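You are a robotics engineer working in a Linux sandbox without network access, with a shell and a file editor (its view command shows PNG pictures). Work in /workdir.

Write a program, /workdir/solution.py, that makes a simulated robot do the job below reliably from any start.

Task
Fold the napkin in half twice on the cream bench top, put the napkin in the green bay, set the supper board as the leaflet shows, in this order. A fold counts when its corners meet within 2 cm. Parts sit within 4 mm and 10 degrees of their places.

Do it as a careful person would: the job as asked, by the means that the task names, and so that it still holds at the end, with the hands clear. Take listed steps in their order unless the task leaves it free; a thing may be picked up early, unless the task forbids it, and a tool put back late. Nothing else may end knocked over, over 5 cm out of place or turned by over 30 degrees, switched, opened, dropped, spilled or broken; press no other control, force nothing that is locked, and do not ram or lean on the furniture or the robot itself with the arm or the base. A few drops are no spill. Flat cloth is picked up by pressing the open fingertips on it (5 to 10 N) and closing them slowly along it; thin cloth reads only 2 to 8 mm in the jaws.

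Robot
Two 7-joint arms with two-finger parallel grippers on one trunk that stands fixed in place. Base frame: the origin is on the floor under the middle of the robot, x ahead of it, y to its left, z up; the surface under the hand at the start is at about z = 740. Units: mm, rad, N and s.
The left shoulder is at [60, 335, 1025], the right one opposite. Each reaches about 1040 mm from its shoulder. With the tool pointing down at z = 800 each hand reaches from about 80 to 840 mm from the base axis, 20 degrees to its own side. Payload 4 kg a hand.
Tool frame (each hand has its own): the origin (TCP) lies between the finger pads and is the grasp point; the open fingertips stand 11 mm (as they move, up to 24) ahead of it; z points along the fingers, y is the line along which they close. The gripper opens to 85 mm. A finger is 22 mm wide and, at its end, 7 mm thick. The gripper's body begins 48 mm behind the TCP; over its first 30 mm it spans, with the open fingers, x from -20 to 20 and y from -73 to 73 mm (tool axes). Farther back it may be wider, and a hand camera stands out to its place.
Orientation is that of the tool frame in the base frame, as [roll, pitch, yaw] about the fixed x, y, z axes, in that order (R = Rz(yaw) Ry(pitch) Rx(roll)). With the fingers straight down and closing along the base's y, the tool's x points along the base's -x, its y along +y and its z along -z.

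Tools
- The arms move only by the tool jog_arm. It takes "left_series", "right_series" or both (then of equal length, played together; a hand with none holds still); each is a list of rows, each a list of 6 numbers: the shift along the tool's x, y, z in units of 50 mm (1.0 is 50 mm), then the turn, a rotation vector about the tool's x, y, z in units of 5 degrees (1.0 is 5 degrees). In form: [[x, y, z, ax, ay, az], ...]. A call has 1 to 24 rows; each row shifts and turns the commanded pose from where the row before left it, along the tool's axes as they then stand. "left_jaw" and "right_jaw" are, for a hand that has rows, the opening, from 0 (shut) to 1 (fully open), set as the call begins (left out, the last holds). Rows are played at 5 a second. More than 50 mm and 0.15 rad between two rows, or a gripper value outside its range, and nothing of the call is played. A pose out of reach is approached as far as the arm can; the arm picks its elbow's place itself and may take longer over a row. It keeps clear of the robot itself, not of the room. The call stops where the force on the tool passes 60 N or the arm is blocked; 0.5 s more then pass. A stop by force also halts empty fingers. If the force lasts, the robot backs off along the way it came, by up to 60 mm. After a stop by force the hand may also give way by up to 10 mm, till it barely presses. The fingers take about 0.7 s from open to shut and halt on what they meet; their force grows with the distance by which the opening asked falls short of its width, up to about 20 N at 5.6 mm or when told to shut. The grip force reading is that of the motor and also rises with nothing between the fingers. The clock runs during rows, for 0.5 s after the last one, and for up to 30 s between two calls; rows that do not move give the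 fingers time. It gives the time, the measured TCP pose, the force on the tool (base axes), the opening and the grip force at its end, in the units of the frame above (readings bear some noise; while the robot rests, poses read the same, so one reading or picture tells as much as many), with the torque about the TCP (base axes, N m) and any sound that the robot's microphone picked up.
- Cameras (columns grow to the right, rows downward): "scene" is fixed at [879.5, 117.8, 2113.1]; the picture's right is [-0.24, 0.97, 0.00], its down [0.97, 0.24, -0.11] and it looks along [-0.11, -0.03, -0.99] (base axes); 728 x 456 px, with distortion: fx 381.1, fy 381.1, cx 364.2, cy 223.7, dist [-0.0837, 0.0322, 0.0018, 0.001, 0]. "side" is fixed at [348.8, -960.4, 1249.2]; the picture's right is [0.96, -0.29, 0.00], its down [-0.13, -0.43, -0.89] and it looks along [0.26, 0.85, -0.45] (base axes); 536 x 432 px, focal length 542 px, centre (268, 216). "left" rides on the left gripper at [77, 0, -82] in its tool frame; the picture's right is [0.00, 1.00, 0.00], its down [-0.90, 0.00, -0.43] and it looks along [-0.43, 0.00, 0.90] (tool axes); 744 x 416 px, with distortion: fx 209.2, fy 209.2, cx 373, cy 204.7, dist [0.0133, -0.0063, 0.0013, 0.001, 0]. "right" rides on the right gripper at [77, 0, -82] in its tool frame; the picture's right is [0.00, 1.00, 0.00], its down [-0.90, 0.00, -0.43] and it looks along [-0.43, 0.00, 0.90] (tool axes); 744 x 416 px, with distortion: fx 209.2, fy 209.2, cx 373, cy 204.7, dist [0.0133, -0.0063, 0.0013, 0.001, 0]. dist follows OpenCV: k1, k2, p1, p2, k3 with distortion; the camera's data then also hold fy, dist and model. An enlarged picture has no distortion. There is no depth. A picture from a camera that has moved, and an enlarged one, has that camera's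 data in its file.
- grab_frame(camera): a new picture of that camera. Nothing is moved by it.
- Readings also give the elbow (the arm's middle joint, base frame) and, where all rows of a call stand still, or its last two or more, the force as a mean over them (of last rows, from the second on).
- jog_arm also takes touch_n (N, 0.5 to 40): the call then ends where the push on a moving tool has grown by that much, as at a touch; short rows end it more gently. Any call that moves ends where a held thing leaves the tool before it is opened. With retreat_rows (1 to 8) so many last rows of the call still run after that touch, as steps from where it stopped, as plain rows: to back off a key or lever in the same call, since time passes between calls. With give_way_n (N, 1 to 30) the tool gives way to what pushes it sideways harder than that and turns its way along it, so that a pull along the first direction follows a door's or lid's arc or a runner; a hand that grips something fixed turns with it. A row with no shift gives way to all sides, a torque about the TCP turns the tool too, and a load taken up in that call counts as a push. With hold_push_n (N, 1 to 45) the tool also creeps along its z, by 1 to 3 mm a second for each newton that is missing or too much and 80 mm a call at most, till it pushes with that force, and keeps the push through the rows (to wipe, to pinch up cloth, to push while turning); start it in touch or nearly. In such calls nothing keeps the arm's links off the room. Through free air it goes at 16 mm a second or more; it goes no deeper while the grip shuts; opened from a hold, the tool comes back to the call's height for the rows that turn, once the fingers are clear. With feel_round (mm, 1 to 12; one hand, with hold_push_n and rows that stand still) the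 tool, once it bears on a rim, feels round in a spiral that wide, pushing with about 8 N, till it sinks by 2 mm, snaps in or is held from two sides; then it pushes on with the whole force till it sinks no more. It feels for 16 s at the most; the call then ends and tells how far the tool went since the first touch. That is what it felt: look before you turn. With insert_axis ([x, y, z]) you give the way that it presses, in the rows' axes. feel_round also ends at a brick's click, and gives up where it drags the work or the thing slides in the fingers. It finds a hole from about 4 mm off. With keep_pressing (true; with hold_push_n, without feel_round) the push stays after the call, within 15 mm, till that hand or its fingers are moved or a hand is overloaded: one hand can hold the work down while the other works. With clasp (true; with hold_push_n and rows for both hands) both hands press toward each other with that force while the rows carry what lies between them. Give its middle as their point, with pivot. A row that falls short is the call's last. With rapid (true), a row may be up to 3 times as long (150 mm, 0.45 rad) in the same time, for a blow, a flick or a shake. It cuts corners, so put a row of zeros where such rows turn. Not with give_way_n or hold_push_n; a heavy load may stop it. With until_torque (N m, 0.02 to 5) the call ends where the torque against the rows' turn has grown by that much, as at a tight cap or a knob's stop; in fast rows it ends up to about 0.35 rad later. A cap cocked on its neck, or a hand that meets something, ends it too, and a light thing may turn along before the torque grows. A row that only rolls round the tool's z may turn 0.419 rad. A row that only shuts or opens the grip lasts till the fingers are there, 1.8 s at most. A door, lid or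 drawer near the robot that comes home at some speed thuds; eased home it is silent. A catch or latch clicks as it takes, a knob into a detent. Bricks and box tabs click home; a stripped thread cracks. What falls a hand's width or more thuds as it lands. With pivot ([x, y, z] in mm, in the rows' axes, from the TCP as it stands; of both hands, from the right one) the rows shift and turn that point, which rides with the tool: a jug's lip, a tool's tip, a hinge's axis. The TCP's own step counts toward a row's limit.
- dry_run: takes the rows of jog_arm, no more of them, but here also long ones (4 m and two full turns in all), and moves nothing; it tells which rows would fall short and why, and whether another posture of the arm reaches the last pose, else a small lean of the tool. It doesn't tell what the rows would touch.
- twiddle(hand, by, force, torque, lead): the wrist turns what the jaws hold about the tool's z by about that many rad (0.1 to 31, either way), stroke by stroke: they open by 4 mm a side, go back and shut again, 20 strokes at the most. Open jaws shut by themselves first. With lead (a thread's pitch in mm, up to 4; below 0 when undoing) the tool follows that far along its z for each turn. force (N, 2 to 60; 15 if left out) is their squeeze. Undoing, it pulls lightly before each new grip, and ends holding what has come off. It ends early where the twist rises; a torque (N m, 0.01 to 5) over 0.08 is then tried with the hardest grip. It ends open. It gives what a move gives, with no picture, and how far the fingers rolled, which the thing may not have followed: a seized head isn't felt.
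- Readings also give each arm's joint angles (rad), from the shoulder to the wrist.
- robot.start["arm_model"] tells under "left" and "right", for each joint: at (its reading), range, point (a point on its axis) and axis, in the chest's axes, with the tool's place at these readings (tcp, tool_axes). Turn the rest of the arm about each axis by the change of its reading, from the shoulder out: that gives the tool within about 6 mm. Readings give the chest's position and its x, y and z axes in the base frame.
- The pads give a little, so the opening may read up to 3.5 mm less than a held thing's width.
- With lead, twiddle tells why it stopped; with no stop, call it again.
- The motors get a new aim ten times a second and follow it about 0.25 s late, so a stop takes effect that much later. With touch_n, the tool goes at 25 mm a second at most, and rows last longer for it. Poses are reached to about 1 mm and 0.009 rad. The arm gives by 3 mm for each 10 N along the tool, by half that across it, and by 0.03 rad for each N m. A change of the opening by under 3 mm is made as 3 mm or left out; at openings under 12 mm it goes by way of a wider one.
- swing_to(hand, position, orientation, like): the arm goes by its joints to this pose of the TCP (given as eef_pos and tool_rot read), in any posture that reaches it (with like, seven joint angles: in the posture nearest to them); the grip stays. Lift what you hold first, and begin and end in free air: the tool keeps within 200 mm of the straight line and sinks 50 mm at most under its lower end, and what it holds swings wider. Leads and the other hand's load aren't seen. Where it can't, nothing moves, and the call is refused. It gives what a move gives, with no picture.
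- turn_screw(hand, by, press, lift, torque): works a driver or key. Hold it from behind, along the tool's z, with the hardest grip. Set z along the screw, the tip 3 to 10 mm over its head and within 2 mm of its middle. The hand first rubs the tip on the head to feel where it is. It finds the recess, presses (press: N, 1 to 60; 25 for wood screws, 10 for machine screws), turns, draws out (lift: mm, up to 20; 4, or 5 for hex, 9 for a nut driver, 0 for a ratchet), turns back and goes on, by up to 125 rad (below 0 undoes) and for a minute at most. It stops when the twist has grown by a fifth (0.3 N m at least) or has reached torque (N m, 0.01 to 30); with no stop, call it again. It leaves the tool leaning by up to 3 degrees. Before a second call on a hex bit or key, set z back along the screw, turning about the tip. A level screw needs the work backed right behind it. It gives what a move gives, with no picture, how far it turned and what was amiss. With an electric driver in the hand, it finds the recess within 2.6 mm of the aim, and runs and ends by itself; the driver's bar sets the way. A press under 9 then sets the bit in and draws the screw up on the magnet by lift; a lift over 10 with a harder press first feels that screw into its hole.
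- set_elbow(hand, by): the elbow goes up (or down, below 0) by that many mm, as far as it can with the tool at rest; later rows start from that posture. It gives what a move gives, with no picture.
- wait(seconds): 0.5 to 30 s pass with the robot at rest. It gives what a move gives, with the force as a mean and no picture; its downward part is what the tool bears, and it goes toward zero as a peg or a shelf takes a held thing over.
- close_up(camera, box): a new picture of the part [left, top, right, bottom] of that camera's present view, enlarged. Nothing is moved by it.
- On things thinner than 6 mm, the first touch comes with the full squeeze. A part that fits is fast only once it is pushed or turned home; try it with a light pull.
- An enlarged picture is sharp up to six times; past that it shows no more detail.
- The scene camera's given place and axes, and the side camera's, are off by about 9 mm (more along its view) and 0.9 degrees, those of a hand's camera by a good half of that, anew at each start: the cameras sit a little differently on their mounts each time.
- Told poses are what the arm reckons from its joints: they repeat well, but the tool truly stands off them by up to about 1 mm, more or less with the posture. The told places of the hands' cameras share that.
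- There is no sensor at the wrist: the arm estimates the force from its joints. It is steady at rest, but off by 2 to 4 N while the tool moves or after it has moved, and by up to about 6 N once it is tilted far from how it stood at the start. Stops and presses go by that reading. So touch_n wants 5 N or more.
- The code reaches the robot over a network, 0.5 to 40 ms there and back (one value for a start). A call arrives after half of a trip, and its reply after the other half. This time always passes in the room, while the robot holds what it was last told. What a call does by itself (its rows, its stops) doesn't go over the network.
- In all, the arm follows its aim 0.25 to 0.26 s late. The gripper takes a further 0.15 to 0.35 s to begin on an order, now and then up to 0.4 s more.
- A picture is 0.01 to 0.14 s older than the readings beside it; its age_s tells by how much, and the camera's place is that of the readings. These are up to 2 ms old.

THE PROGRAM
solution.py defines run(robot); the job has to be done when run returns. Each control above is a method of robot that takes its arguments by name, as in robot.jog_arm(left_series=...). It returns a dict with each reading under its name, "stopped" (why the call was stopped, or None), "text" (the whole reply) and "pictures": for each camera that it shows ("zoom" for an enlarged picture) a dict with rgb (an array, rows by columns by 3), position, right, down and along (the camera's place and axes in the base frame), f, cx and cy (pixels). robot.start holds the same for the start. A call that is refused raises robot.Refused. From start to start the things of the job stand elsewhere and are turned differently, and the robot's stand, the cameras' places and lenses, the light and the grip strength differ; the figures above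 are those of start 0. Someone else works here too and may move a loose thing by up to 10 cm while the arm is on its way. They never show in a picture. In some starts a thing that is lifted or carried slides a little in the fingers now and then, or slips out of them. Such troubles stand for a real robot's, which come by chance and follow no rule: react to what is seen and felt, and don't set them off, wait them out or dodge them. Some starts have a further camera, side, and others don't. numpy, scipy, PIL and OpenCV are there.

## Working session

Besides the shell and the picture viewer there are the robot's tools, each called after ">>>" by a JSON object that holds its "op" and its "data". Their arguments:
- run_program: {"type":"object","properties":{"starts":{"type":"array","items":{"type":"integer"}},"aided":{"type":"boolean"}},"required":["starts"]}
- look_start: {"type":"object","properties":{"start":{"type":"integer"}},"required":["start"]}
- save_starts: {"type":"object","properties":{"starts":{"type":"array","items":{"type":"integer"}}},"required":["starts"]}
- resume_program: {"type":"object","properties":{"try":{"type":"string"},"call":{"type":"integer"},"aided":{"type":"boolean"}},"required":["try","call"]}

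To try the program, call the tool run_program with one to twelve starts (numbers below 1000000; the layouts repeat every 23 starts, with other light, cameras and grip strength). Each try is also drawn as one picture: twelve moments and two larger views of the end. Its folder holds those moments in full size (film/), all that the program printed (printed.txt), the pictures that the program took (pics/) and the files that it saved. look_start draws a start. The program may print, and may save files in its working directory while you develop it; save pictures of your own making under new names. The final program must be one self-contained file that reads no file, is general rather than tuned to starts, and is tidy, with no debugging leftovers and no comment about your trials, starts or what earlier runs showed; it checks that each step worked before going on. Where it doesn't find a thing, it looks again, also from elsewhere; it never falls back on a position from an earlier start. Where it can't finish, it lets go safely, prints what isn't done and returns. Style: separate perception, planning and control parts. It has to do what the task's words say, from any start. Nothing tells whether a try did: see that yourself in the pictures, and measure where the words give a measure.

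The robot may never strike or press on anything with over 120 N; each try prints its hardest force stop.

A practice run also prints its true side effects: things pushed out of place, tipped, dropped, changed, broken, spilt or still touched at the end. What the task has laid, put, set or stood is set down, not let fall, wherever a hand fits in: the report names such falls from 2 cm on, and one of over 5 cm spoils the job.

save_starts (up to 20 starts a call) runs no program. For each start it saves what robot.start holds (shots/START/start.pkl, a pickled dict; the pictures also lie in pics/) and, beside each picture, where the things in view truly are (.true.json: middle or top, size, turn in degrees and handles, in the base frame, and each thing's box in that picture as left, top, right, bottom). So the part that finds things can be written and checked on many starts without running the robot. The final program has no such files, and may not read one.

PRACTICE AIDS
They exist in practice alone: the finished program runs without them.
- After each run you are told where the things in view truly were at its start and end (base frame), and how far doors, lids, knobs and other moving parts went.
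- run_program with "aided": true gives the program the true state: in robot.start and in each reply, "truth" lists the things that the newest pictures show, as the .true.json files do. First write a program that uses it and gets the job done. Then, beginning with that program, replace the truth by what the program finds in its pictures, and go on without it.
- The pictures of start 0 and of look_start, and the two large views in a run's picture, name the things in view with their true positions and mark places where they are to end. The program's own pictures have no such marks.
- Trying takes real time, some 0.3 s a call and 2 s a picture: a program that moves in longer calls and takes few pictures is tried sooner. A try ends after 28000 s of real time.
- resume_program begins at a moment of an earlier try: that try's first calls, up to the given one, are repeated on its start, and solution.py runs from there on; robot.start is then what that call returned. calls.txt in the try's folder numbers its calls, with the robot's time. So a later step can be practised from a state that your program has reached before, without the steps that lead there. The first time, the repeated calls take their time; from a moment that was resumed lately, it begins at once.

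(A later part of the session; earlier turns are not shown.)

```bash
cd /workdir; cat src/6_planning_cloth.py
```

```text
# ---------------------------------------------------------------- the napkin

OVERHANG = 110.0    # how far past the bench's end a corner may be drawn
SPAN = 235.0        # how far apart the hands hold two neighbouring corners
APEX_SPOT = 58.0    # how far from its middle, toward its closed corner, the folded napkin is taken
RIDGE = 126.0       # how far from the middle the hands pinch the line of the first fold
FIRST_GATHER = 52.0     # how wide the fingers open to pinch the first fold
SECOND_GATHER = 66.0    # and the second


def fingertips(point, axes, opening=0.0):
    """The tool's pose that puts the lowest part of its fingertips at a point."""
    low = np.clip(-axes[2, :2] / 0.05, -1, 1) * (0.9 * PAD, 5)
    return Pose(point - axes @ [*low, tip_length(opening)], axes)


class Room:
    """Where on the bench top there is room for the napkin."""

    def __init__(self, world):
        self.world, self.bench = world, world.bench

    def inside(self, points, aside=0.0):
        """How far points lie within the bench's edges; `aside` moves its two ends out."""
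        return (np.divide(BENCH_SIZE, 2) + (0, aside) - np.abs(self.bench.into(points)[..., :2])).min(-1)

    def clear(self, points):
        """How far points lie from the parts, the board and the leaflet that stands behind it."""
        columns, board = self.world.columns, self.world.board
        parts = (np.linalg.norm(points[..., None, :2] - columns[:, :2], axis=-1) - columns[:, 2]).min(-1)
        beside = (np.abs(board.into(points)[..., :2]) - BOARD_HALF).max(-1)
        local = (points - board.p) @ self.bench.R
        leaflet = np.maximum(BOARD_HALF[1] + 40 - local[..., 0], np.abs(local[..., 1]) - BOARD_HALF[0] - 40)
        return np.minimum(parts, np.minimum(beside + 10, leaflet))

    def free_side(self, near):
        """The way to the end of the bench, near a point, that nothing stands on, and where along it that end begins."""
        columns, board = self.world.columns[1:], self.world.board
        way = self.bench.R[:, 1] * np.sign((near - board.p) @ self.bench.R[:, 1])
        return way, np.max(columns[:, :2] @ way[:2] + columns[:, 2], initial=board.p @ way + BOARD_HALF[0] + 40)

    def free_end(self, points, near, aside=0.0):
        """How far points lie within that end of the bench."""
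        way, limit = self.free_side(near)
        return np.minimum(points @ way - limit, self.inside(points, aside))


@dataclass
class Pull:
    """A pull on the napkin: the points that the fingers pass, and which way its corner points at each."""
    points: np.ndarray
    headings: np.ndarray

    def poses(self, arm, inward=0.0, height=22.0):
        """The tool's pose for the pinch, `inward` from the first point, and its poses on the way."""
        spot, turns = self.points[0], self.headings - self.headings[0]
        twists = turns - [wrap(arm.outward(point) - arm.outward(spot)) for point in self.points]

        def effort(offset):
            side = self.headings[0] + offset
            twist = np.abs(wrap(side - arm.outward(spot)) + twists).max()
            return (least_lean(arm, spot, np.array(side)) + 0.4 * abs(wrap(offset, np.pi))
                    + 0.05 * twist + 2 * max(0.0, twist - 2.5))

        side = self.headings[0] + min(np.arange(16) * np.pi / 8, key=effort)
        grasp = spot - inward * toward(self.headings[0])
        pinch = fingertips(grasp, tool_axes(side, float(least_lean(arm, grasp, np.array(side)))))
        return pinch, [held_pose(arm, pinch.into(spot), point + UP * height, tool_axes(side + turn))
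                       for point, turn in zip(self.points[1:], turns[1:])]


def plan_pull(arm, room, cloth, tip, worth, overhang=OVERHANG):
    """The score of the best pull on a tip, and that pull.

    The napkin is taken to follow like a trailer. `worth` rates pulls by where they end, how far they
    turn the napkin and how far they draw it out. It may pass the bench's ends by `overhang`.
    """
    start = tip.spot
    offsets, bends, breaks = (each.ravel() for each in np.meshgrid(
        np.radians(np.arange(-90, 91, 10)), np.linspace(-0.008, 0.008, 17), (0, 8, 16)))
    points, axles = np.tile(start, (len(bends), 1)), np.tile(above(cloth.middle), (len(bends), 1))
    length = np.full(len(bends), norm(start - axles[0]))
    first, heading = bearing(start - axles[0]), tip.outward + offsets
    width = np.abs((cloth.outline - cloth.middle) @ toward(first + np.pi / 2)).max()
    tail = cloth.depth(cloth.middle, first)
    gain, alive = np.zeros(len(bends)), np.ones(len(bends), bool)
    trace, best = [(points, np.zeros(len(bends)))], (0.0, 0, 0)

    def margins(ahead):
        aside = np.cross(UP, ahead) * np.minimum(width + 0.15 * gain, max(width, 190))[:, None]
        body = np.stack([axles + aside, axles - aside, axles - ahead * tail, points + INSET * ahead, points], 1)
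        return room.free_end(body, cloth.middle, overhang) + (15, 15, 15, -20, -50)

    slack = np.minimum(margins(toward(first + gain)), 0)
    for index in range(1, 33):
        heading = heading + 20 * bends * (index > breaks)
        points = points + 20 * toward(heading)
        reach = np.linalg.norm(points - axles, axis=1)
        ahead = (points - axles) / reach[:, None]
        alive &= reach > length - 25
        more = np.maximum(reach - length, 0)
        gain, length = gain + more, np.minimum(length + 0.4 * more, np.maximum(length, DIAGONAL / 2 - INSET))
        axles = points - ahead * np.minimum(reach, length)[:, None]
        alive &= ((margins(ahead) > slack - 8).all(1) & (room.bench.into(points)[:, 0] < 200)
                  & (np.linalg.norm((points - arm.shoulder)[:, :2], axis=1) < REACH + 230))
        turns = trace[-1][1] + wrap(bearing(ahead) - first - trace[-1][1])
        trace.append((points, turns))
        scores = (worth(points, turns, gain) - 2 * index - 20 * np.abs(offsets) - 1000 * np.abs(bends)
                  - 0.4 * np.maximum(-room.inside(points), 0))
        scores[~alive | (np.abs(turns) > 2.7)] = -1
        best = max(best, (scores.max(), int(scores.argmax()), index))
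    score, choice, count = best
    points, turns = (np.array([step[k][choice] for step in trace[:count + 1]]) for k in (0, 1))
    return score, Pull(points, tip.outward + turns)


def plan_opening(arm, room, cloth, last):
    """The pull that is likeliest to open the napkin further, or None. `last` is the pull before it, if any."""
    tips = [tip for tip in cloth.tips() if room.inside(tip.spot, OVERHANG + 40) > 10]
    options = [(0.0, None)]
    for tip in tips[:6]:
        wanted = 2 * (DIAGONAL - cloth.depth(tip.p, tip.outward)) + 40
        score, pull = plan_pull(arm, room, cloth, tip, lambda points, turns, gain: np.minimum(gain, wanted),
                                OVERHANG if last else -25)
        trust = 1.0 if tip.lattice > 0.55 else 0.7 if tip.true else 0.2
        fresh = last is None or norm(tip.spot - last.points[-1]) > 70
        options.append((score * trust * (1.0 if fresh else 0.25), pull))
    return max(options, key=lambda option: option[0])[1]


def arm_gap(arms, ends):
    """How near two arms come, seen from above, when they are stretched to these points; arrays broadcast."""
    shares = np.linspace(0, 1, 10)[:, None]
    lines = [(arm.shoulder + shares * (end - arm.shoulder)[..., None, :]) @ (1, 1j, 0) for arm, end in zip(arms, ends)]
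    return np.abs(lines[0][..., :, None] - lines[1][..., None, :]).min((-1, -2))


def strain(arms, spots, easy=0.6, price=0.3):
    """How hard it is for two arms to reach these spots at once; up to about 1 will do."""
    leans = np.array([least_lean(arm, spot, arm.outward(spot)) for arm, spot in zip(arms, spots)])
    return (price * leans + 3 * np.maximum(leans - easy, 0)).sum(0) + 0.05 * np.maximum(150 - arm_gap(arms, spots), 0)


def plan_fetch(arm, arms, room, cloth, edges):
    """The pull that best brings the two corners of one of these edges within reach of both arms, or None."""
    options = [(0.0, None)]
    for edge, index in product(edges, (0, 1)):
        offset = edge[1 - index].spot - edge[index].spot

        def worth(points, turns, gain):
            partners = points + norm(offset) * toward(bearing(offset) + turns)
            eased = strain(arms, (points, partners)[::1 - 2 * index])
            return 500 / (1 + np.maximum(eased - 0.2, 0)) - 30 * np.abs(turns) - 0.2 * gain

        if room.inside(edge[index].spot, OVERHANG + 40) > 10:
            options.append(plan_pull(arm, room, cloth, edge[index], worth))
    return max(options, key=lambda option: option[0])[1]


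def plan_hang(arms, folders, room, edge):
    """Two pulls that lift the napkin by the corners of an edge and lay it flat where it can be folded.

    `arms` are the left and the right arm, `folders` the farther and the nearer one.
    """
    spots = np.array([tip.spot for tip in edge])
    middles = grid(room.bench, *np.divide(BENCH_SIZE, 2), 23).reshape(-1, 3)
    middles = middles[room.free_end(middles, spots[0]) > SIDE / 2]
    middles, yaws = np.repeat(middles, 17, 0), np.tile(room.bench.yaw + np.radians(np.linspace(120, 240, 17)), len(middles))
    ahead, across = toward(yaws), toward(yaws + np.pi / 2)
    ends = [middles + (SIDE / 2 - 0.7 * INSET) * ahead + sign * SPAN / 2 * across for sign in (-1, 1)]
    costs = strain(arms, ends) + 0.02 * crowding(room, middles, yaws)
    costs += 0.3 * np.min([fold_costs(folders, middles, yaws + turn * np.pi / 2) for turn in range(4)], 0)
    costs += 0.02 * np.maximum(55 - room.clear(np.array(ends)), 0).sum(0)
    runs = np.arange(330, 150, -20)
    costs = [costs + (330 - run) / 150 + strain(arms, [end - run * ahead + 335 * UP for end in ends], 1.45, 0.05) for run in runs]
    which, best = np.unravel_index(np.argmin(costs), np.shape(costs))
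    run, yaw, end = runs[which], yaws[best], (ends[0][best] + ends[1][best]) / 2
    DBG("  lay", room.bench.into(middles[best])[:2], round(np.degrees(wrap(yaw - room.bench.yaw))), "run", run, round(np.min(costs), 2))
    first, top = spots.mean(0), end - run * toward(yaw)
    turn = wrap(bearing(spots[1] - spots[0]) - np.pi / 2 - yaw)
    stops = [(first + share * (top - first) + height * UP, share) for share, height in ((0, 0), (0, 50), (0.4, 200), (1, 312))]
    stops += [(top + share * (end - top) + height * UP, 1) for share, height in ((0.08, 265), (0.33, 195), (0.6, 115), (0.85, 40), (1, 0))]
    middles, rests = np.array([stop[0] for stop in stops]), 1 - np.array([stop[1] for stop in stops])
    spans = SPAN + (norm(spots[1] - spots[0]) - SPAN) * rests
    return [Pull(middles + sign * spans[:, None] / 2 * toward(yaw + np.pi / 2 + turn * rests),
                 tip.outward + wrap(yaw + sign * np.pi / 4 - tip.outward) * (1 - rests)) for sign, tip in zip((-1, 1), edge)]


def square_corners(frame):
    """The corners of the flat napkin in a frame, counterclockwise."""
    return frame.out(np.array([(1, 1, 0), (-1, 1, 0), (-1, -1, 0), (1, -1, 0)]) * SIDE / 2)


def quarter_turns(frame):
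    return [frame.turned(turn * np.pi / 2) for turn in range(4)]


def least_lean(arm, points, sides, opening=0.0):
    """How much the tool must lean toward `sides` to put its fingertips at points; arrays broadcast."""
    leans = np.arange(0, 1.5, 0.025)
    offset = (points - arm.shoulder)[..., None, :]
    length = WRIST + tip_length(opening)
    stretch = np.sqrt((offset[..., 0] - length * np.sin(leans) * np.cos(sides)[..., None]) ** 2
                      + (offset[..., 1] - length * np.sin(leans) * np.sin(sides)[..., None]) ** 2
                      + (offset[..., 2] + length * np.cos(leans)) ** 2)
    return np.where(stretch < REACH - 3, leans, 2.0).min(-1)


def held_pose(arm, held, point, axes, stiffness=1.0):
    """The tool's pose with what it holds at a point, tilted as little as the arm's reach allows.

    A tilt about the fingers' closing line twists the cloth, and counts `stiffness` times.
    """
    sides = arm.outward(point) + np.pi / 2 + np.radians(np.arange(-80, 81, 5))
    tilts = -(np.arange(0, 1.5, 0.02)[:, None, None] * toward(sides)).reshape(-1, 3)
    options = Rotation.from_rotvec(tilts).as_matrix() @ axes
    stretch = np.linalg.norm(point - options @ (held + (0, 0, WRIST)) - arm.shoulder, axis=1)
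    costs = (tilts ** 2).sum(1) + (stiffness ** 2 - 1) * (tilts @ axes[:, 1]) ** 2 + np.maximum(stretch - REACH, 0)
    best = options[costs.argmin()]
    return Pose(point - best @ held, best)


def shove_poses(arm, start, goal, opening):
    """Tool poses that take the napkin, pressed at its middle, from one frame to another."""
    shares = np.linspace(0, 1, 7)
    points = above(start.p) + shares[:, None] * flat(goal.p - start.p)
    turns = shares * wrap(goal.yaw - start.yaw)
    options = [arm.outward(points[3]) + offset + turns - turns[3] for offset in np.radians([0, 20, -20, 40, -40])]
    sides = min(options, key=lambda each: least_lean(arm, points, each, opening).max())
    lean = least_lean(arm, points, sides, opening).max()
    return [fingertips(point, tool_axes(side, lean), opening).raised(start.p[2] - TOP) for point, side in zip(points, sides)]


def fold_leans(arms, middles, yaws):
    """The leans of the farther and the nearer hand for first folds with these middles and directions."""
    far, near = (least_lean(arm, middles + x * toward(yaws), yaws, FIRST_GATHER) for arm, x in zip(arms, (-RIDGE, RIDGE)))
    return np.maximum(far, near), near


def fold_costs(arms, middles, yaws):
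    """How hard it is for the farther and the nearer arm to pinch first folds with these middles and directions."""
    far, near = leans = fold_leans(arms, middles, yaws)
    wrists = [middles + toward(yaws) * (x - (WRIST + 24) * np.sin(lean))[:, None] for x, lean in zip((-RIDGE, RIDGE), leans)]
    askew = np.abs(wrap(yaws - arms[0].outward(middles)))
    return (0.3 * far + 3 * np.maximum(far - 0.5, 0) + 2 * near + 9 * np.maximum(askew - 1.3, 0)
            + 0.02 * np.maximum(130 - arm_gap(arms, wrists), 0))


def crowding(room, middles, yaws):
    """By how much room is lacking round the flat napkin with these middles and directions."""
    rim = np.array([(x, y) for x in np.linspace(-1, 1, 7) for y in np.linspace(-1, 1, 7) if max(abs(x), abs(y)) == 1])
    points = middles[:, None] + SIDE / 2 * toward(yaws[:, None] + bearing(rim)) * np.linalg.norm(rim, axis=1)[:, None]
    return np.maximum(-np.minimum(room.clear(points) - 15, room.inside(points) + 10).min(1), 0)


def fold_frame(arms, frame):
    """Of the flat napkin's four frames, the one whose x axis both hands reach best, and how hard that is."""
    frames = quarter_turns(frame)
    costs = fold_costs(arms, np.tile(above(frame.p), (4, 1)), np.array([each.yaw for each in frames]))
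    return frames[costs.argmin()], costs.min()


def places(room, frame, clearance):
    """Middles and directions all over the free end of the bench, and what it costs to take a frame there."""
    middles = grid(room.bench, *np.divide(BENCH_SIZE, 2), 18).reshape(-1, 3)
    middles = middles[room.free_end(middles, frame.p) > clearance]
    turns = np.tile(np.radians(np.arange(-180, 180, 7.5)), len(middles))
    middles = np.repeat(middles, 48, 0)
    return middles, frame.yaw + turns, np.linalg.norm(middles - frame.p, axis=1) / 700 + 0.15 * np.abs(turns)


def plan_berth(arms, room, frame):
    """A frame near that of the flat napkin in which both hands can fold it."""
    middles, yaws, costs = places(room, frame, 100)
    yaws = np.where(np.abs(yaws - frame.yaw) < 0.8, yaws, frame.yaw)
    best = np.argmin(costs + fold_costs(arms, middles, yaws) + 0.02 * crowding(room, middles, yaws))
    return Pose.level(middles[best], yaws[best])


def plan_slide(corners, frame, goal):
    """Where to press on the flat napkin, and where to slide that spot, to bring it nearer to a goal.

    Only outward slides keep it flat. It is taken to follow as a rigid sheet would.
    """
    options = []
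    for tip, askew, length in product(corners, np.radians(np.arange(-45, 46, 15)), range(20, 91, 10)):
        start, spoke = above(tip.p - 28 * toward(tip.outward)), bearing(tip.p - frame.p)
        turn = length * np.sin(askew) / (0.62 * DIAGONAL)
        middle = frame.p + length * (np.cos(askew) * toward(spoke) + 0.3 * np.sin(askew) * toward(spoke + np.pi / 2))
        rest = np.hypot(norm(flat(goal.p - middle)), DIAGONAL / 2 * wrap(goal.yaw - frame.yaw - turn, np.pi / 2))
        options.append((rest + 25 * (not tip.true), start, start + length * toward(spoke + askew)))
    return min(options, key=lambda option: option[0])[1:]


def plan_unfolding(arms, room, frame):
    """A frame for the strip in which the left and the right hand both reach the corners of its open edge."""
    middles, yaws, costs = places(room, frame, SIDE / 2 + 5)
    spots = [middles + 52 * toward(yaws) + side * 130 * toward(yaws + np.pi / 2) for side in (-1, 1)]
    best = np.argmin(costs + strain(arms, spots) + np.maximum(np.abs(wrap(yaws - room.bench.yaw - np.pi)) - 0.5, 0))
    return Pose.level(middles[best], yaws[best], frame.p[2] - TOP)


def plan_strip(arms, room, frame, leg=0):
    """A frame for the strip in which the nearer hand can pinch it across, and both can press on its ends.

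    With `leg`, that hand is also to turn a leaf over from the strip's left (1) or right (-1) end.
    """
    middles, yaws, costs = places(room, frame, 110)
    wrists = middles - leg * 440 * toward(yaws + np.pi / 2) + 200 * UP
    stretch = np.linalg.norm(wrists - arms[1].shoulder, axis=1)
    costs += abs(leg) * np.maximum(np.maximum(stretch - REACH, 300 - stretch), 0) / 100
    turned_away = np.maximum(np.abs(wrap(yaws - arms[1].outward(middles))) - 2.0, 0)
    ends = np.array([middles + x * toward(yaws) + y * toward(yaws + np.pi / 2) for x in (-75, 75) for y in (-154, 0, 154)])
    crowded = np.maximum(-np.minimum(room.clear(ends) - 30, room.inside(ends) - 5).min(0), 0)
    best = np.argmin(costs + 5 * turned_away + 0.03 * crowded + least_lean(arms[1], middles + 30 * toward(yaws), yaws)
                     + np.min([fold_costs(arms, middles, yaws + side * np.pi / 2) for side in (-1, 1)], 0))
    return Pose.level(middles[best], yaws[best], frame.p[2] - TOP)


def turning_way(arm, frame, leg, reach):
    """The pinch on the hem of the square's top leaf, and the tool poses that turn that leaf over like a page."""
    spot = above(frame.out([-8, leg * (reach - 25), 0]))
    side = arm.outward(spot) + wrap(frame.yaw - arm.outward(spot), np.pi)
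    pinch = fingertips(spot, tool_axes(side, float(least_lean(arm, spot, np.array(side)))))
    back = -leg * frame.R[:, 1]
    stops = ((10, 40, 0), (55, 92, 0.1), (125, 118, 0.3), (195, 95, 0.6), (245, 50, 0.9), (280, 24, 1.0))
    return pinch.raised(8), [held_pose(arm, pinch.into(spot), spot + run * back + level * UP,
                                       rot(tilt * np.cross(UP, back)) @ pinch.R) for run, level, tilt in stops]


def laying_ways(side):
    """Moves of the first fold's line that lift the cloth, draw it back, and lay it down toward a side.

    The fingers end tilted along the cloth, so that its layers are not bent and shifted on each other.
    """
    hang, back = (SIDE - FIRST_GATHER) / 2, 260 - SIDE / 4
    stages = ([(back, 35, 0)], [(back, hang + 35, 0), (back / 2, hang + 35, 0), (0, hang + 25, 0)],
              [(25, hang + 2, 0), (70, hang - 12, 0.1), (110, 0.73 * hang, 0.3), (150, 0.5 * hang, 0.5),
               (190, 36, 0.7), (225, 20, 0.7), (260, 14, 0.7)])
    return [[Pose(side * (run - back) + UP * level, rot(tilt * np.cross(UP, side))) for run, level, tilt in stage]
            for stage in stages]


def pinch_across(arm, frame, opening):
    """The tool's pose that pinches a pleat along a frame's x axis with the camera ahead, or None if it can't."""
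    spot = above(frame.p)
    for lean in sorted(np.arange(-0.5, 1.0, 0.025), key=abs):
        pose = fingertips(spot, tool_axes(frame.yaw, lean))
        if arm.reaches(pose, pose.raised(25)) and abs(wrap(frame.yaw - arm.outward(spot))) < 2.5:
            return pose
    return None


def stagger(legs, bottom):
    """How far apart the ends of the strip's layers come to lie, with its right (0) or left (1) half beneath."""
    return float(np.ptp(legs + 4.0 * (np.arange(2) == bottom)))


def ironing_way(arm, room, pinch, spot, bottom):
    """Tool poses that hang a pinched strip before the bench's front edge, and draw it back over that edge.

    So drawn, its ends can't catch on the bench and curl under. Returns them with the way that the
    pleat then runs.
    """
    bench, (way, limit) = room.bench, room.free_side(spot)
    edge = bench.out([-BENCH_SIZE[0] / 2, 0, 0])
    edge = edge + way * (limit + 150 - edge @ way)
    yaw, ahead = bench.yaw + (0.5 - bottom) * np.pi, bench.R[:, 0]
    stops = ((-55, SIDE / 2, 0.3), (-55, 22, 0.7), (75, 18, 0.6), (160, 14, 0.35))
    return [held_pose(arm, pinch.into(spot), above(edge + run * ahead, level),
                      rot(tilt * np.cross(UP, ahead)) @ spin(yaw - pinch.yaw) @ pinch.R, 4)
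            for run, level, tilt in stops], yaw


def bay_entry(board, napkin):
    """The bay's frame with x the way that the napkin comes in, and how far before it the board begins."""
    sign = -np.sign(board.into(napkin)[0])
    return Pose.level(board.out(BAY_MIDDLE), board.yaw + np.pi * (sign < 0)), BOARD_HALF[0] + sign * BAY_MIDDLE[0]


def plan_parking(arm, room, bay, part):
    """A free spot on the bench for a part, past the bay as the napkin comes and easy to reach."""
    spots = grid(room.bench, *np.divide(BENCH_SIZE, 2), 15).reshape(-1, 3)
    space = np.minimum(np.minimum(room.clear(spots), room.inside(spots) + 20) - part.kind.radius, 65)
    stretch = np.maximum(np.linalg.norm((spots - arm.shoulder)[:, :2], axis=1) - REACH + 40, 0)
    scores = space - 0.2 * stretch - 0.02 * np.linalg.norm(spots - part.pose.p, axis=1)
    return spots[np.argmax(np.where(bay.into(spots)[:, 0] > 50, scores, -np.inf))]


@dataclass
class Delivery:
    """How the folded napkin goes to the bay: by which hand, from which frame, and through which frames."""
    hand: str
    start: Pose
    route: list

    def poses(self, arm, frame):
        """The tool's pose at the pinch, if the napkin lies in this frame, and its poses on the route."""
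        spot = above(frame.out([APEX_SPOT, 0, 0]))
        lean, turn = min((float(least_lean(arm, spot, np.array(frame.yaw + turn), 78)) + 1e-3 * abs(wrap(
            frame.yaw + turn - arm.outward(spot))), turn) for turn in (0, np.pi))
        pinch = fingertips(spot, tool_axes(frame.yaw + turn, lean))
        return pinch, [held_pose(arm, pinch.into(spot), each.p, each.R @ tool_axes(turn, lean)) for each in self.route]


def plan_delivery(arms, board, napkin):
    """The napkin is drawn by its closed corner over the bay's wall, and turned square with it inside."""
    bay, run_up = bay_entry(board, napkin)
    stops = ((-run_up - 65, 0, 45, 0), (-run_up + 15, 0, 50, 0), (-85, 0, 50, 0),
             (-30, 2, 45, 5), (15, 20, 36, 27), (44, 48, 22, 52))

    def effort(plan):
        pinch, poses = plan.poses(arms[plan.hand], plan.start)
        leans = [np.arccos(np.clip(-pose.R[2, 2], -1, 1)) for pose in (pinch, *poses)]
        return (1.5 * leans[0] + 0.7 * max(leans) + 3 * abs(poses[-1].R[2, 1]) + 0.3 * leans[-1]
                + 0.3 * abs(wrap(plan.start.yaw - bay.yaw)) + norm(poses[-1].p - arms[plan.hand].shoulder) / 5000)

    return min((Delivery(hand, bay @ Pose(np.array([-run_up - 180, 0, 0]), spin(askew)),
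                         [bay @ Pose(np.array([x, sign * y, height]), spin(sign * np.radians(turn)))
                          for x, y, height, turn in stops])
                for hand in arms for sign in (1, -1) for askew in np.radians([0, 25, -25, 45, -45])), key=effort)
```

```bash
cd /workdir; cat src/4_perception_cloth.py; cat devlib.py; cat dev_cloth.py
```

```text
# ---------------------------------------------------------------- the napkin

@dataclass
class Tip:
    """A point of the napkin's outline. `lattice` tells how much it looks like a true corner."""
    p: np.ndarray
    outward: float
    angle: float
    lattice: float

    @property
    def true(self):
        """A corner shows its cell if it lies flat, and is sharper than any fold's end if it is pleated."""
        return self.lattice > 0.42 or self.angle < 1.3

    @property
    def spot(self):
        """Where it is pinched."""
        return above(self.p - INSET * toward(self.outward))


class Cloth:
    """The napkin as it shows from above: its outline, and the white lines on it."""
    STEP = 1.5

    def __init__(self, view, frame, half):
        self.frame, self.half = frame, half
        points = grid(frame, half, half, self.STEP)
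        red, yellow = view.sample(view.red, points), view.sample(view.yellow, points)
        mask = ((red > 0.5) & (yellow < 0.3) | (red > 0.33) & (yellow < 0.06)).astype(np.uint8)
        mask = cv2.morphologyEx(cv2.morphologyEx(mask, cv2.MORPH_CLOSE, disc(9)), cv2.MORPH_OPEN, disc(3))
        contours = cv2.findContours(mask, cv2.RETR_EXTERNAL, cv2.CHAIN_APPROX_NONE)[0]
        contour = max(contours, key=cv2.contourArea, default=np.zeros((1, 1, 2), np.int32))
        self.mask = cv2.drawContours(np.zeros_like(mask), [contour], 0, 1, -1)
        self.share = self.mask.sum() * (self.STEP / SIDE) ** 2
        if self.share < 0.06:
            raise Failure("the napkin does not show")
        unseen = np.pad(np.isnan(red), 1, constant_values=True)
        self.whole = not np.any(unseen & (cv2.dilate(np.pad(self.mask, 1), disc(5)) > 0))
        self.middle = points[self.mask > 0].mean(0)
        self.white = np.nan_to_num(1 - red / np.nanpercentile(red[self.mask > 0], 65))
        self.outline = self.even(points[contour[:, 0, 1], contour[:, 0, 0]])

    @staticmethod
    def even(points, pitch=2.0):
        """A closed line, smoothed and counterclockwise, with its points evenly spaced."""
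        points = sum(np.roll(points, shift, 0) for shift in (-1, 0, 1)) / 3
        if np.cross(points - points[0], np.roll(points, -1, 0) - points[0])[:, 2].sum() < 0:
            points = points[::-1]
        points = np.vstack([points, points[:1]])
        along = np.r_[0, np.cumsum(np.linalg.norm(np.diff(points, axis=0), axis=1))]
        return np.column_stack([np.interp(np.arange(0, along[-1], pitch), along, axis) for axis in points.T])

    def sample(self, image, points):
        """One of its images at a two-dimensional array of points."""
        cells = ((self.frame.into(points)[..., :2] + self.half) / self.STEP - 0.5).astype(np.float32)
        return cv2.remap(image.astype(np.float32), cells[..., 1], cells[..., 0], cv2.INTER_LINEAR)

    def depth(self, point, outward):
        """How far the napkin goes back from a point."""
        return float(np.max((point - self.outline) @ toward(outward)))

    def chord(self, frame):
        """How far the outline reaches behind and ahead along a frame's x axis."""
        local = frame.into(self.outline)
        near = local[np.abs(local[:, 1]) < 9, 0]
        return np.array([np.median(part[part > part.max() - 15]) if part.size else 0.0 for part in (-near, near)])

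    def line_strength(self, corner, edge, across):
        """How plainly a white line runs along an edge, a cell away from it."""
        along = np.linspace(6, 62, 20)
        offsets = np.array([(near, near + slant) for near in np.arange(31, 45, 1.5) for slant in np.arange(-9, 10, 3)])
        away = offsets[:, :1] + (offsets[:, 1:] - offsets[:, :1]) * along / 62
        points = corner + along[:, None] * edge + away[..., None] * across
        line = self.sample(self.white, points) - self.sample(self.white, points - 9 * across)
        return float(np.percentile(line, 30, axis=1).max())

    def white_line(self, frame):
        """The y of the white line that runs along a frame's x axis, close by its origin; NaN if none shows."""
        offsets = np.arange(-18, 18.1, 0.5)
        points = frame.out([[(x, y, 0) for y in offsets] for x in range(-18, 19, 2)])
        profile = np.median(self.sample(self.white, points), axis=0)
        weights = np.maximum(profile - 0.6 * profile.max(), 0) * (np.abs(offsets - offsets[profile.argmax()]) < 7)
        return float(weights @ offsets / weights.sum()) if profile.max() - profile.min() > 0.25 else np.nan

    def onto_line(self, frame):
        """A frame, moved sideways onto the white line that runs by it."""
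        return frame.along(0, np.nan_to_num(self.white_line(frame)))

    def ledge(self, frame):
        """How far lower layers stick out past the top one, at the hem that a frame's x axis points to."""
        inset = 10.0
        return inset + self.white_line(frame.along(self.chord(frame)[1] - HEM - inset).turned(np.pi / 2))

    def mismatch(self, frame, fold):
        """How far apart the layers end along a frame's x axis. If a fold lies behind, what one has more another lacks."""
        excess = 1.4 * (self.chord(frame).sum() - HALF_FOLDED) if fold else 0.0
        return float(np.nan_to_num(np.max([abs(self.ledge(frame)), excess]), nan=SIDE))

    def open_corner(self, frame, leg):
        """The frames, just within a corner of the folded napkin, that point to its two hems.

        The corner lies ahead along a frame's x axis, and to its left if `leg` is 1, else to its right.
        """
        for _ in range(2):
            frame = frame.along(self.chord(frame)[1] - 26)
            frame = frame.along(0, leg * (self.chord(frame.turned(leg * np.pi / 2))[1] - 26))
        return frame, frame.turned(leg * np.pi / 2)

    def gap(self, frame, leg, folds):
        """How far apart the napkin's own corners lie at such a corner, after so many folds."""
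        first, second = self.open_corner(frame, leg)
        return float(np.hypot(self.mismatch(first, True), self.mismatch(second, folds > 1)))

    def top_corner(self, frame, leg):
        """The tip of the top layer at such a corner."""
        hems = self.open_corner(frame, leg)
        point = hems[0].p + sum((26 - np.nan_to_num(self.ledge(hem))) * hem.R[:, 0] for hem in hems)
        return Tip(point, frame.yaw + leg * np.pi / 4, np.pi / 2, 1.0)

    def askew(self, *sides):
        """By how much its outline differs from a rectangle with these sides, the shorter first."""
        frame, half = self.box()
        misses = (np.abs(frame.into(self.outline)[:, :2]) - half).max(1)
        return float(max(np.abs(2 * half - sides).max(), np.percentile(np.abs(misses), 90)))

    def box(self):
        """The rectangle that fits the outline: its frame, with x along the shorter side, and half sizes."""
        middle, sides, degrees = cv2.minAreaRect(self.outline[:, :2].astype(np.float32))

        def misses(values):
            local = np.abs(Pose.level(values[:2], values[2] / LEVER).into(self.outline)[:, :2])
            return (local - values[3:]).max(1)

        start = [*middle, np.radians(degrees) * LEVER, *np.divide(sides, 2)]
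        x, y, turn, *half = least_squares(misses, start, loss="cauchy", f_scale=3.0).x
        frame = Pose.level((x, y), turn / LEVER + np.pi / 2 * (half[0] > half[1]))
        return frame, np.sort(half)

    def tips(self):
        """The outline's sharp points, the likeliest true corner first."""
        line = self.outline
        ahead, behind = (np.roll(line, -24 * sign, 0) - np.roll(line, -4 * sign, 0) for sign in (1, -1))
        angles = np.arctan2(np.cross(ahead, behind)[:, 2], (ahead * behind).sum(1)) % (2 * np.pi)
        bulge = np.cross(np.roll(line, -9, 0) - line, np.roll(line, 9, 0) - line)[:, 2] / -np.linalg.norm(
            np.roll(line, -9, 0) - np.roll(line, 9, 0), axis=1)
        tips = []
        for index in np.argsort(bulge):
            if bulge[index] > -4.5:
                break
            if angles[index] < 2.4 and all(norm(line[index] - tip.p) > 35 for tip in tips):
                first, second = unit(ahead[index]), unit(behind[index])
                outward = bearing(first) + angles[index] / 2 + np.pi
                point = line[index] + 3 * toward(outward)
                lattice = min(self.line_strength(point, first, second), self.line_strength(point, second, first))
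                tips.append(Tip(point, wrap(outward), angles[index], lattice))
        return sorted(tips, key=lambda tip: -tip.lattice)

    def corners(self):
        """The four points of the outline that span the most, counterclockwise."""
        tips = self.tips()
        hull = cv2.convexHull(self.outline[:, :2].astype(np.float32), returnPoints=False)[:, 0]
        points = [tip.p for tip in tips]
        for point in self.outline[hull]:
            if all(norm(point - each) > 30 for each in points):
                points.append(point)
        tips += [Tip(point, bearing(point - self.middle), np.pi, 0.0) for point in points[len(tips):]]

        def span(four):
            area = np.cross(four[2].p - four[0].p, four[3].p - four[1].p)[2]
            return area * (1 + 0.1 * sum(tip.true for tip in four))

        return list(max(combinations(sorted(tips, key=lambda tip: bearing(tip.p - self.middle)), 4), key=span))


def free_edges(corners, about_flat):
    """The pairs of these corners, each counterclockwise, that an edge of the napkin runs between."""
    edges = []
    for first, second in zip(corners, corners[1:] + corners[:1]):
        edge = second.p - first.p
        askew = (wrap(bearing(edge) - first.outward - 0.75 * np.pi), wrap(bearing(edge) - second.outward - 0.25 * np.pi))
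        plain = first.true and second.true and max(first.lattice, second.lattice) > 0.42
        if (plain or about_flat) and 0.76 < norm(edge) / SIDE < 1.1 and np.abs(askew).max() < 0.6:
            edges.append((first, second))
    return edges


def fit_square(corners):
    """The frame of the flat napkin that fits its four corners; one of them may well be out of place."""
    points = np.array([tip.p for tip in corners]) @ (1, 1j, 0)
    spokes = DIAGONAL / 2 * 1j ** (np.arange(4) + 0.5)
    trust = np.array([1.0 if tip.true else 0.4 for tip in corners])
    weights = trust
    for _ in range(8):
        middle, offset = np.average(points, weights=weights), np.average(spokes, weights=weights)
        yaw = np.angle(weights @ ((points - middle) * np.conj(spokes - offset)))
        middle -= offset * np.exp(1j * yaw)
        misses = np.abs(points - middle - spokes * np.exp(1j * yaw))
        weights = trust / (1 + (misses / (8 + np.sort(misses)[2])) ** 4)
    return Pose.level((middle.real, middle.imag), yaw)


import pickle
LOG = open('log.txt', 'w')
def DBG(*a): print(*a, file=LOG, flush=True)
class Spy:
    def __init__(s, robot):
        s.r = robot; s.start = dict(robot.start); s.Refused = robot.Refused; s.n = 0; Spy.me = s; s.truth = {}
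        s.take(s.start)
        if 'scene' not in s.start['pictures'] or s.start.get('time', 0) > 0:
            s.start['pictures'] = {c: s.grab_frame(camera=c)['pictures'][c] for c in ('scene', 'left', 'right', 'side')}
    def take(s, out):
        s.time = out.get('time', getattr(s, 'time', 0))
        if out.get('truth'):
            s.last = out['truth']
            for t in out['truth']: s.truth[t['name']] = t
    def __getattr__(s, name):
        def call(**k):
            out = getattr(s.r, name)(**k); s.n += 1; s.take(out)
            if out.get('stopped') and 'as much as was asked' not in out['stopped']: DBG('   STOP', s.n, out['stopped'][11:95])
            return out
        return call
def TRUE(kind, pose, tool):
    mid = pose.out([0, 0, kind.height / 2 if kind is not CARROT else 9.3]) if kind is not CANDLE else pose.out([0, 0, 26])
    c = [np.array(t['centre'], float) for t in getattr(Spy.me, 'last', []) if t['name'] == kind.name]
    return ('true', tool.R.T @ (min(c, key=lambda p: norm(p - mid)) - mid)) if c else ''
def true_bench():
    t = Spy.me.truth['cream bench top']; return Pose.level(t['top'], np.radians(t['yaw'] + 90))
def true_corners(): return np.array(Spy.me.truth['napkin']['own_corners'], float)
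SNAP = [0]
def snap(view, centre, yaw, tag='', half=260):
    pts = grid(Pose.level(centre, yaw), half, half, 1.0)[::-1, ::-1]
    im = np.nan_to_num(np.dstack([view.sample(view.rgb[..., k], pts) for k in (2, 1, 0)])).astype(np.uint8).copy()
    if 'napkin' in Spy.me.truth:
        for i, c in enumerate(Pose.level(centre, yaw).into(true_corners())):
            cv2.putText(im, str(i), (int(half - c[1]) + 4 * i - 6, int(half - c[0]) - 4), 0, .45, (255, 0, 0), 1); cv2.circle(im, (int(half - c[1]), int(half - c[0])), 2, (0, 255, 0), -1)
    cv2.putText(im, tag, (4, 18), 0, .6, (0, 0, 0), 2); cv2.imwrite('o%02d.png' % SNAP[0], im); SNAP[0] += 1
np.set_printoptions(precision=1, suppress=True, legacy='1.25')
def SNAPC(view, c, bench, half=330):
    fr = Pose.level(bench.out([-70, 330, 0]), bench.yaw, 2) if bench.into(c.middle)[1] > 60 else Pose.level(c.middle, bench.yaw, 2)
    pts = grid(fr, half, half, 1.5)[::-1, ::-1]
    im = np.nan_to_num(np.dstack([view.sample(view.rgb[..., k], pts) for k in (2, 1, 0)])).astype(np.uint8).copy()
    f = lambda P: tuple(int(x) for x in ((half - fr.into(P)[:2]) / 1.5)[::-1])
    tips = c.tips(); s = ''
    for t in tips:
        cv2.line(im, f(t.p), f(t.p + 20 * toward(t.outward)), (0, 255, 255), 2); cv2.putText(im, '%d' % (100 * t.lattice), f(t.p + 30 * toward(t.outward)), 0, .6, (0, 0, 0), 2)
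    if 'napkin' in Spy.me.truth:
        C = true_corners()
        for i, q in enumerate(C): cv2.circle(im, f(q), 3, (0, 255, 0), -1); cv2.putText(im, str(i), f(q), 0, .6, (255, 0, 0), 2)
        s = ' '.join('%d,%d,%d' % tuple(q) for q in bench.into(C)) + ' ' + ' '.join(f'{i}{j}:{norm(C[i] - C[j]):.0f}' for i in range(4) for j in range(i) if norm(C[i] - C[j]) < 80)
    cv2.imwrite('o%02d.png' % SNAP[0], im); SNAP[0] += 1
    fr, hf = c.box()
    return 'o%02d t%d n%d %.2f %s box %.0f %.0f | %s' % (SNAP[0] - 1, Spy.me.time, Spy.me.n, c.share, '' if c.whole else 'CUT', *(2 * hf), s)
def GAPS(C): return ' '.join(f'{i}{j}:{norm(C[i] - C[j]):.0f}' for i in range(4) for j in range(i) if norm(C[i] - C[j]) < 80)
def PEEK(rig, hand, bench):
    if 'napkin' not in Spy.me.truth: return ''
    v = rig.look(hand); cv2.imwrite('s%02d.png' % NS[0], v.rgb[::2, ::2, ::-1].astype(np.uint8)); NS[0] += 1
    C = true_corners(); return 's%02d z ' % (NS[0] - 1) + ' '.join('%d' % (q[2] - TOP) for q in C) + ' ' + GAPS(C)
NS = [0]
def SIDEV(rig, point, half=130, tag='', cam='side'):
    if cam not in rig.lenses: cam = 'scene'
    v = rig.look(cam, point + np.array([(sx * half, sy * half, sz * half * 0.6) for sx in (-1, 1) for sy in (-1, 1) for sz in (-1, 1)]) * 0.62)
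    if 'napkin' not in Spy.me.truth: return ''
    im = v.rgb[..., ::-1].astype(np.uint8).copy(); C = true_corners()
    for i, q in enumerate(v.project(C)): cv2.putText(im, str(i), tuple(int(x) for x in q), 0, .5, (255, 0, 0), 2)
    cv2.putText(im, tag, (60, 18), 0, .6, (0, 0, 0), 2); cv2.imwrite('s%02d.png' % NS[0], im); NS[0] += 1
    return 's%02d %s z ' % (NS[0] - 1, tag) + ' '.join('%d' % (q[2] - TOP) for q in C) + ' ' + GAPS(C)
class FakePlace:
    def __init__(s, rig):
        s.rig = rig; rig.look('scene'); s.bench = true_bench()
        s.board = Pose.level(s.bench.out([-110, -170, 0]), s.bench.yaw - np.pi / 2)
def quick(robot):
    rig = Rig(Spy(robot)); key = round(float(rig.lenses['left'].f), 1), round(float(rig.lenses['scene'].f), 1)
    if key in CAL:
        place = FakePlace(rig)
        for c in rig.mounts: rig.mounts[c], rig.tints[c] = (np.array(x) for x in CAL[key][c])
    else:
        place = Workplace(rig); DBG('CAL[%r] = %r' % (key, {c: (rig.mounts[c].round(4).tolist(), rig.tints[c].round(3).tolist()) for c in rig.mounts}))
    f = Folder.__new__(Folder); f.place, f.rig = place, rig; f.middle = above(true_corners().mean(0))
    if norm(true_corners() - true_corners().mean(0)) < 400: f.middle = above(Spy.me.truth['napkin']['centre'])
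    f.hands = sorted(HANDS, key=lambda hand: -norm(f.middle - rig.arms[hand].shoulder))
    f.arms = [rig.arms[h] for h in f.hands]; f.hand, f.arm = f.hands[1], f.arms[1]; f.last = None; f.pair = [rig.arms[h] for h in HANDS]
    f.room = Room(Surroundings(place.bench, place.board, []))
    return rig, f
CAL = {}
CAL[(209.2, 381.1)] = {'scene': ([0.0, 0.0, 0.0, 0.0, 0.0, 0.0], [-0.046, -0.002]), 'left': ([3.3044, -3.0781, 1.4102, 1.0903, -0.341, 0.9611], [-0.028, 0.013]), 'right': ([3.2907, 4.0438, 1.1519, 1.1622, -1.0307, 0.5878], [-0.032, 0.01]), 'side': ([0.0, 0.0, 0.0, 0.0, 0.0, 0.0], [0.0, 0.0])}
def TIPV(rig, hand, tag='', half=50):
    v = rig.look(hand, rig.pose(hand).out(np.array([(x, y, 22) for x in (-10, 45) for y in (-half, half)])))
    im = v.rgb[..., ::-1].astype(np.uint8).copy(); C = true_corners()
    cv2.putText(im, tag, (90, 30), 0, 1, (0, 0, 0), 2); cv2.imwrite('s%02d.png' % NS[0], im); NS[0] += 1
    return 's%02d %s z ' % (NS[0] - 1, tag) + ' '.join('%d' % (q[2] - TOP) for q in C) + ' ' + GAPS(C)
def LOCAL(frame): return str(frame.into(true_corners()).round().astype(int).tolist()).replace(' ', '') if 'napkin' in Spy.me.truth else ''
NG = [0]
def SNAPG(view, c, frame):
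    pts = grid(frame, 170, 170, 1.0)[::-1, ::-1]
    im = np.nan_to_num(np.dstack([view.sample(view.rgb[..., k], pts) for k in (2, 1, 0)])).astype(np.uint8).copy()
    for q in frame.into(c.outline)[::4]: cv2.circle(im, (int(170 - q[1]), int(170 - q[0])), 0, (0, 255, 255), -1)
    if 'napkin' in Spy.me.truth:
        for i, q in enumerate(frame.into(true_corners())): cv2.circle(im, (int(170 - q[1]), int(170 - q[0])), 2, (0, 255, 0), -1)
    cv2.imwrite('g%02d.png' % NG[0], im); NG[0] += 1
    return 'g%02d n%d' % (NG[0] - 1, Spy.me.n)

NV = [0]
def VARIANT():
    NV[0] += 1; k = (NV[0] + int(abs(Spy.me.start['left_eef_pos'][0]) * 10)) % 4
    return ((20, 66), (32, 56), (32, 66), (20, 56))[k]
NF = [1]
def FORCE():
    NF[0] -= 1; return NF[0] >= 0
def NOTCH(cloth, line):
    q = line.into(cloth.outline); q = q[q[:, 0] > 10]
    try: return round(np.median(q[(np.abs(q[:, 1]) > 40) & (np.abs(q[:, 1]) < 70), 0]) - q[np.abs(q[:, 1]) < 35, 0].min())
    except Exception: return -99
def run(robot):
    rig = Rig(Spy(robot))
    try:
        place = Workplace(rig)
        DBG('CAL[%r] = %r' % ((round(float(rig.lenses['left'].f), 1), round(float(rig.lenses['scene'].f), 1)), {c: (rig.mounts[c].round(4).tolist(), rig.tints[c].round(3).tolist()) for c in rig.mounts}))
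        setter = Setter(place); setter.survey([step.kind for step in LEAFLET])
        folder = Folder(place)
        setter.clear_way(folder.middle)
        folder.room = Room(setter.world())
        folder.deliver(folder.fold()); DBG('DONE', Spy.me.n)
    except Failure as e:
        print(e); DBG(e)
```

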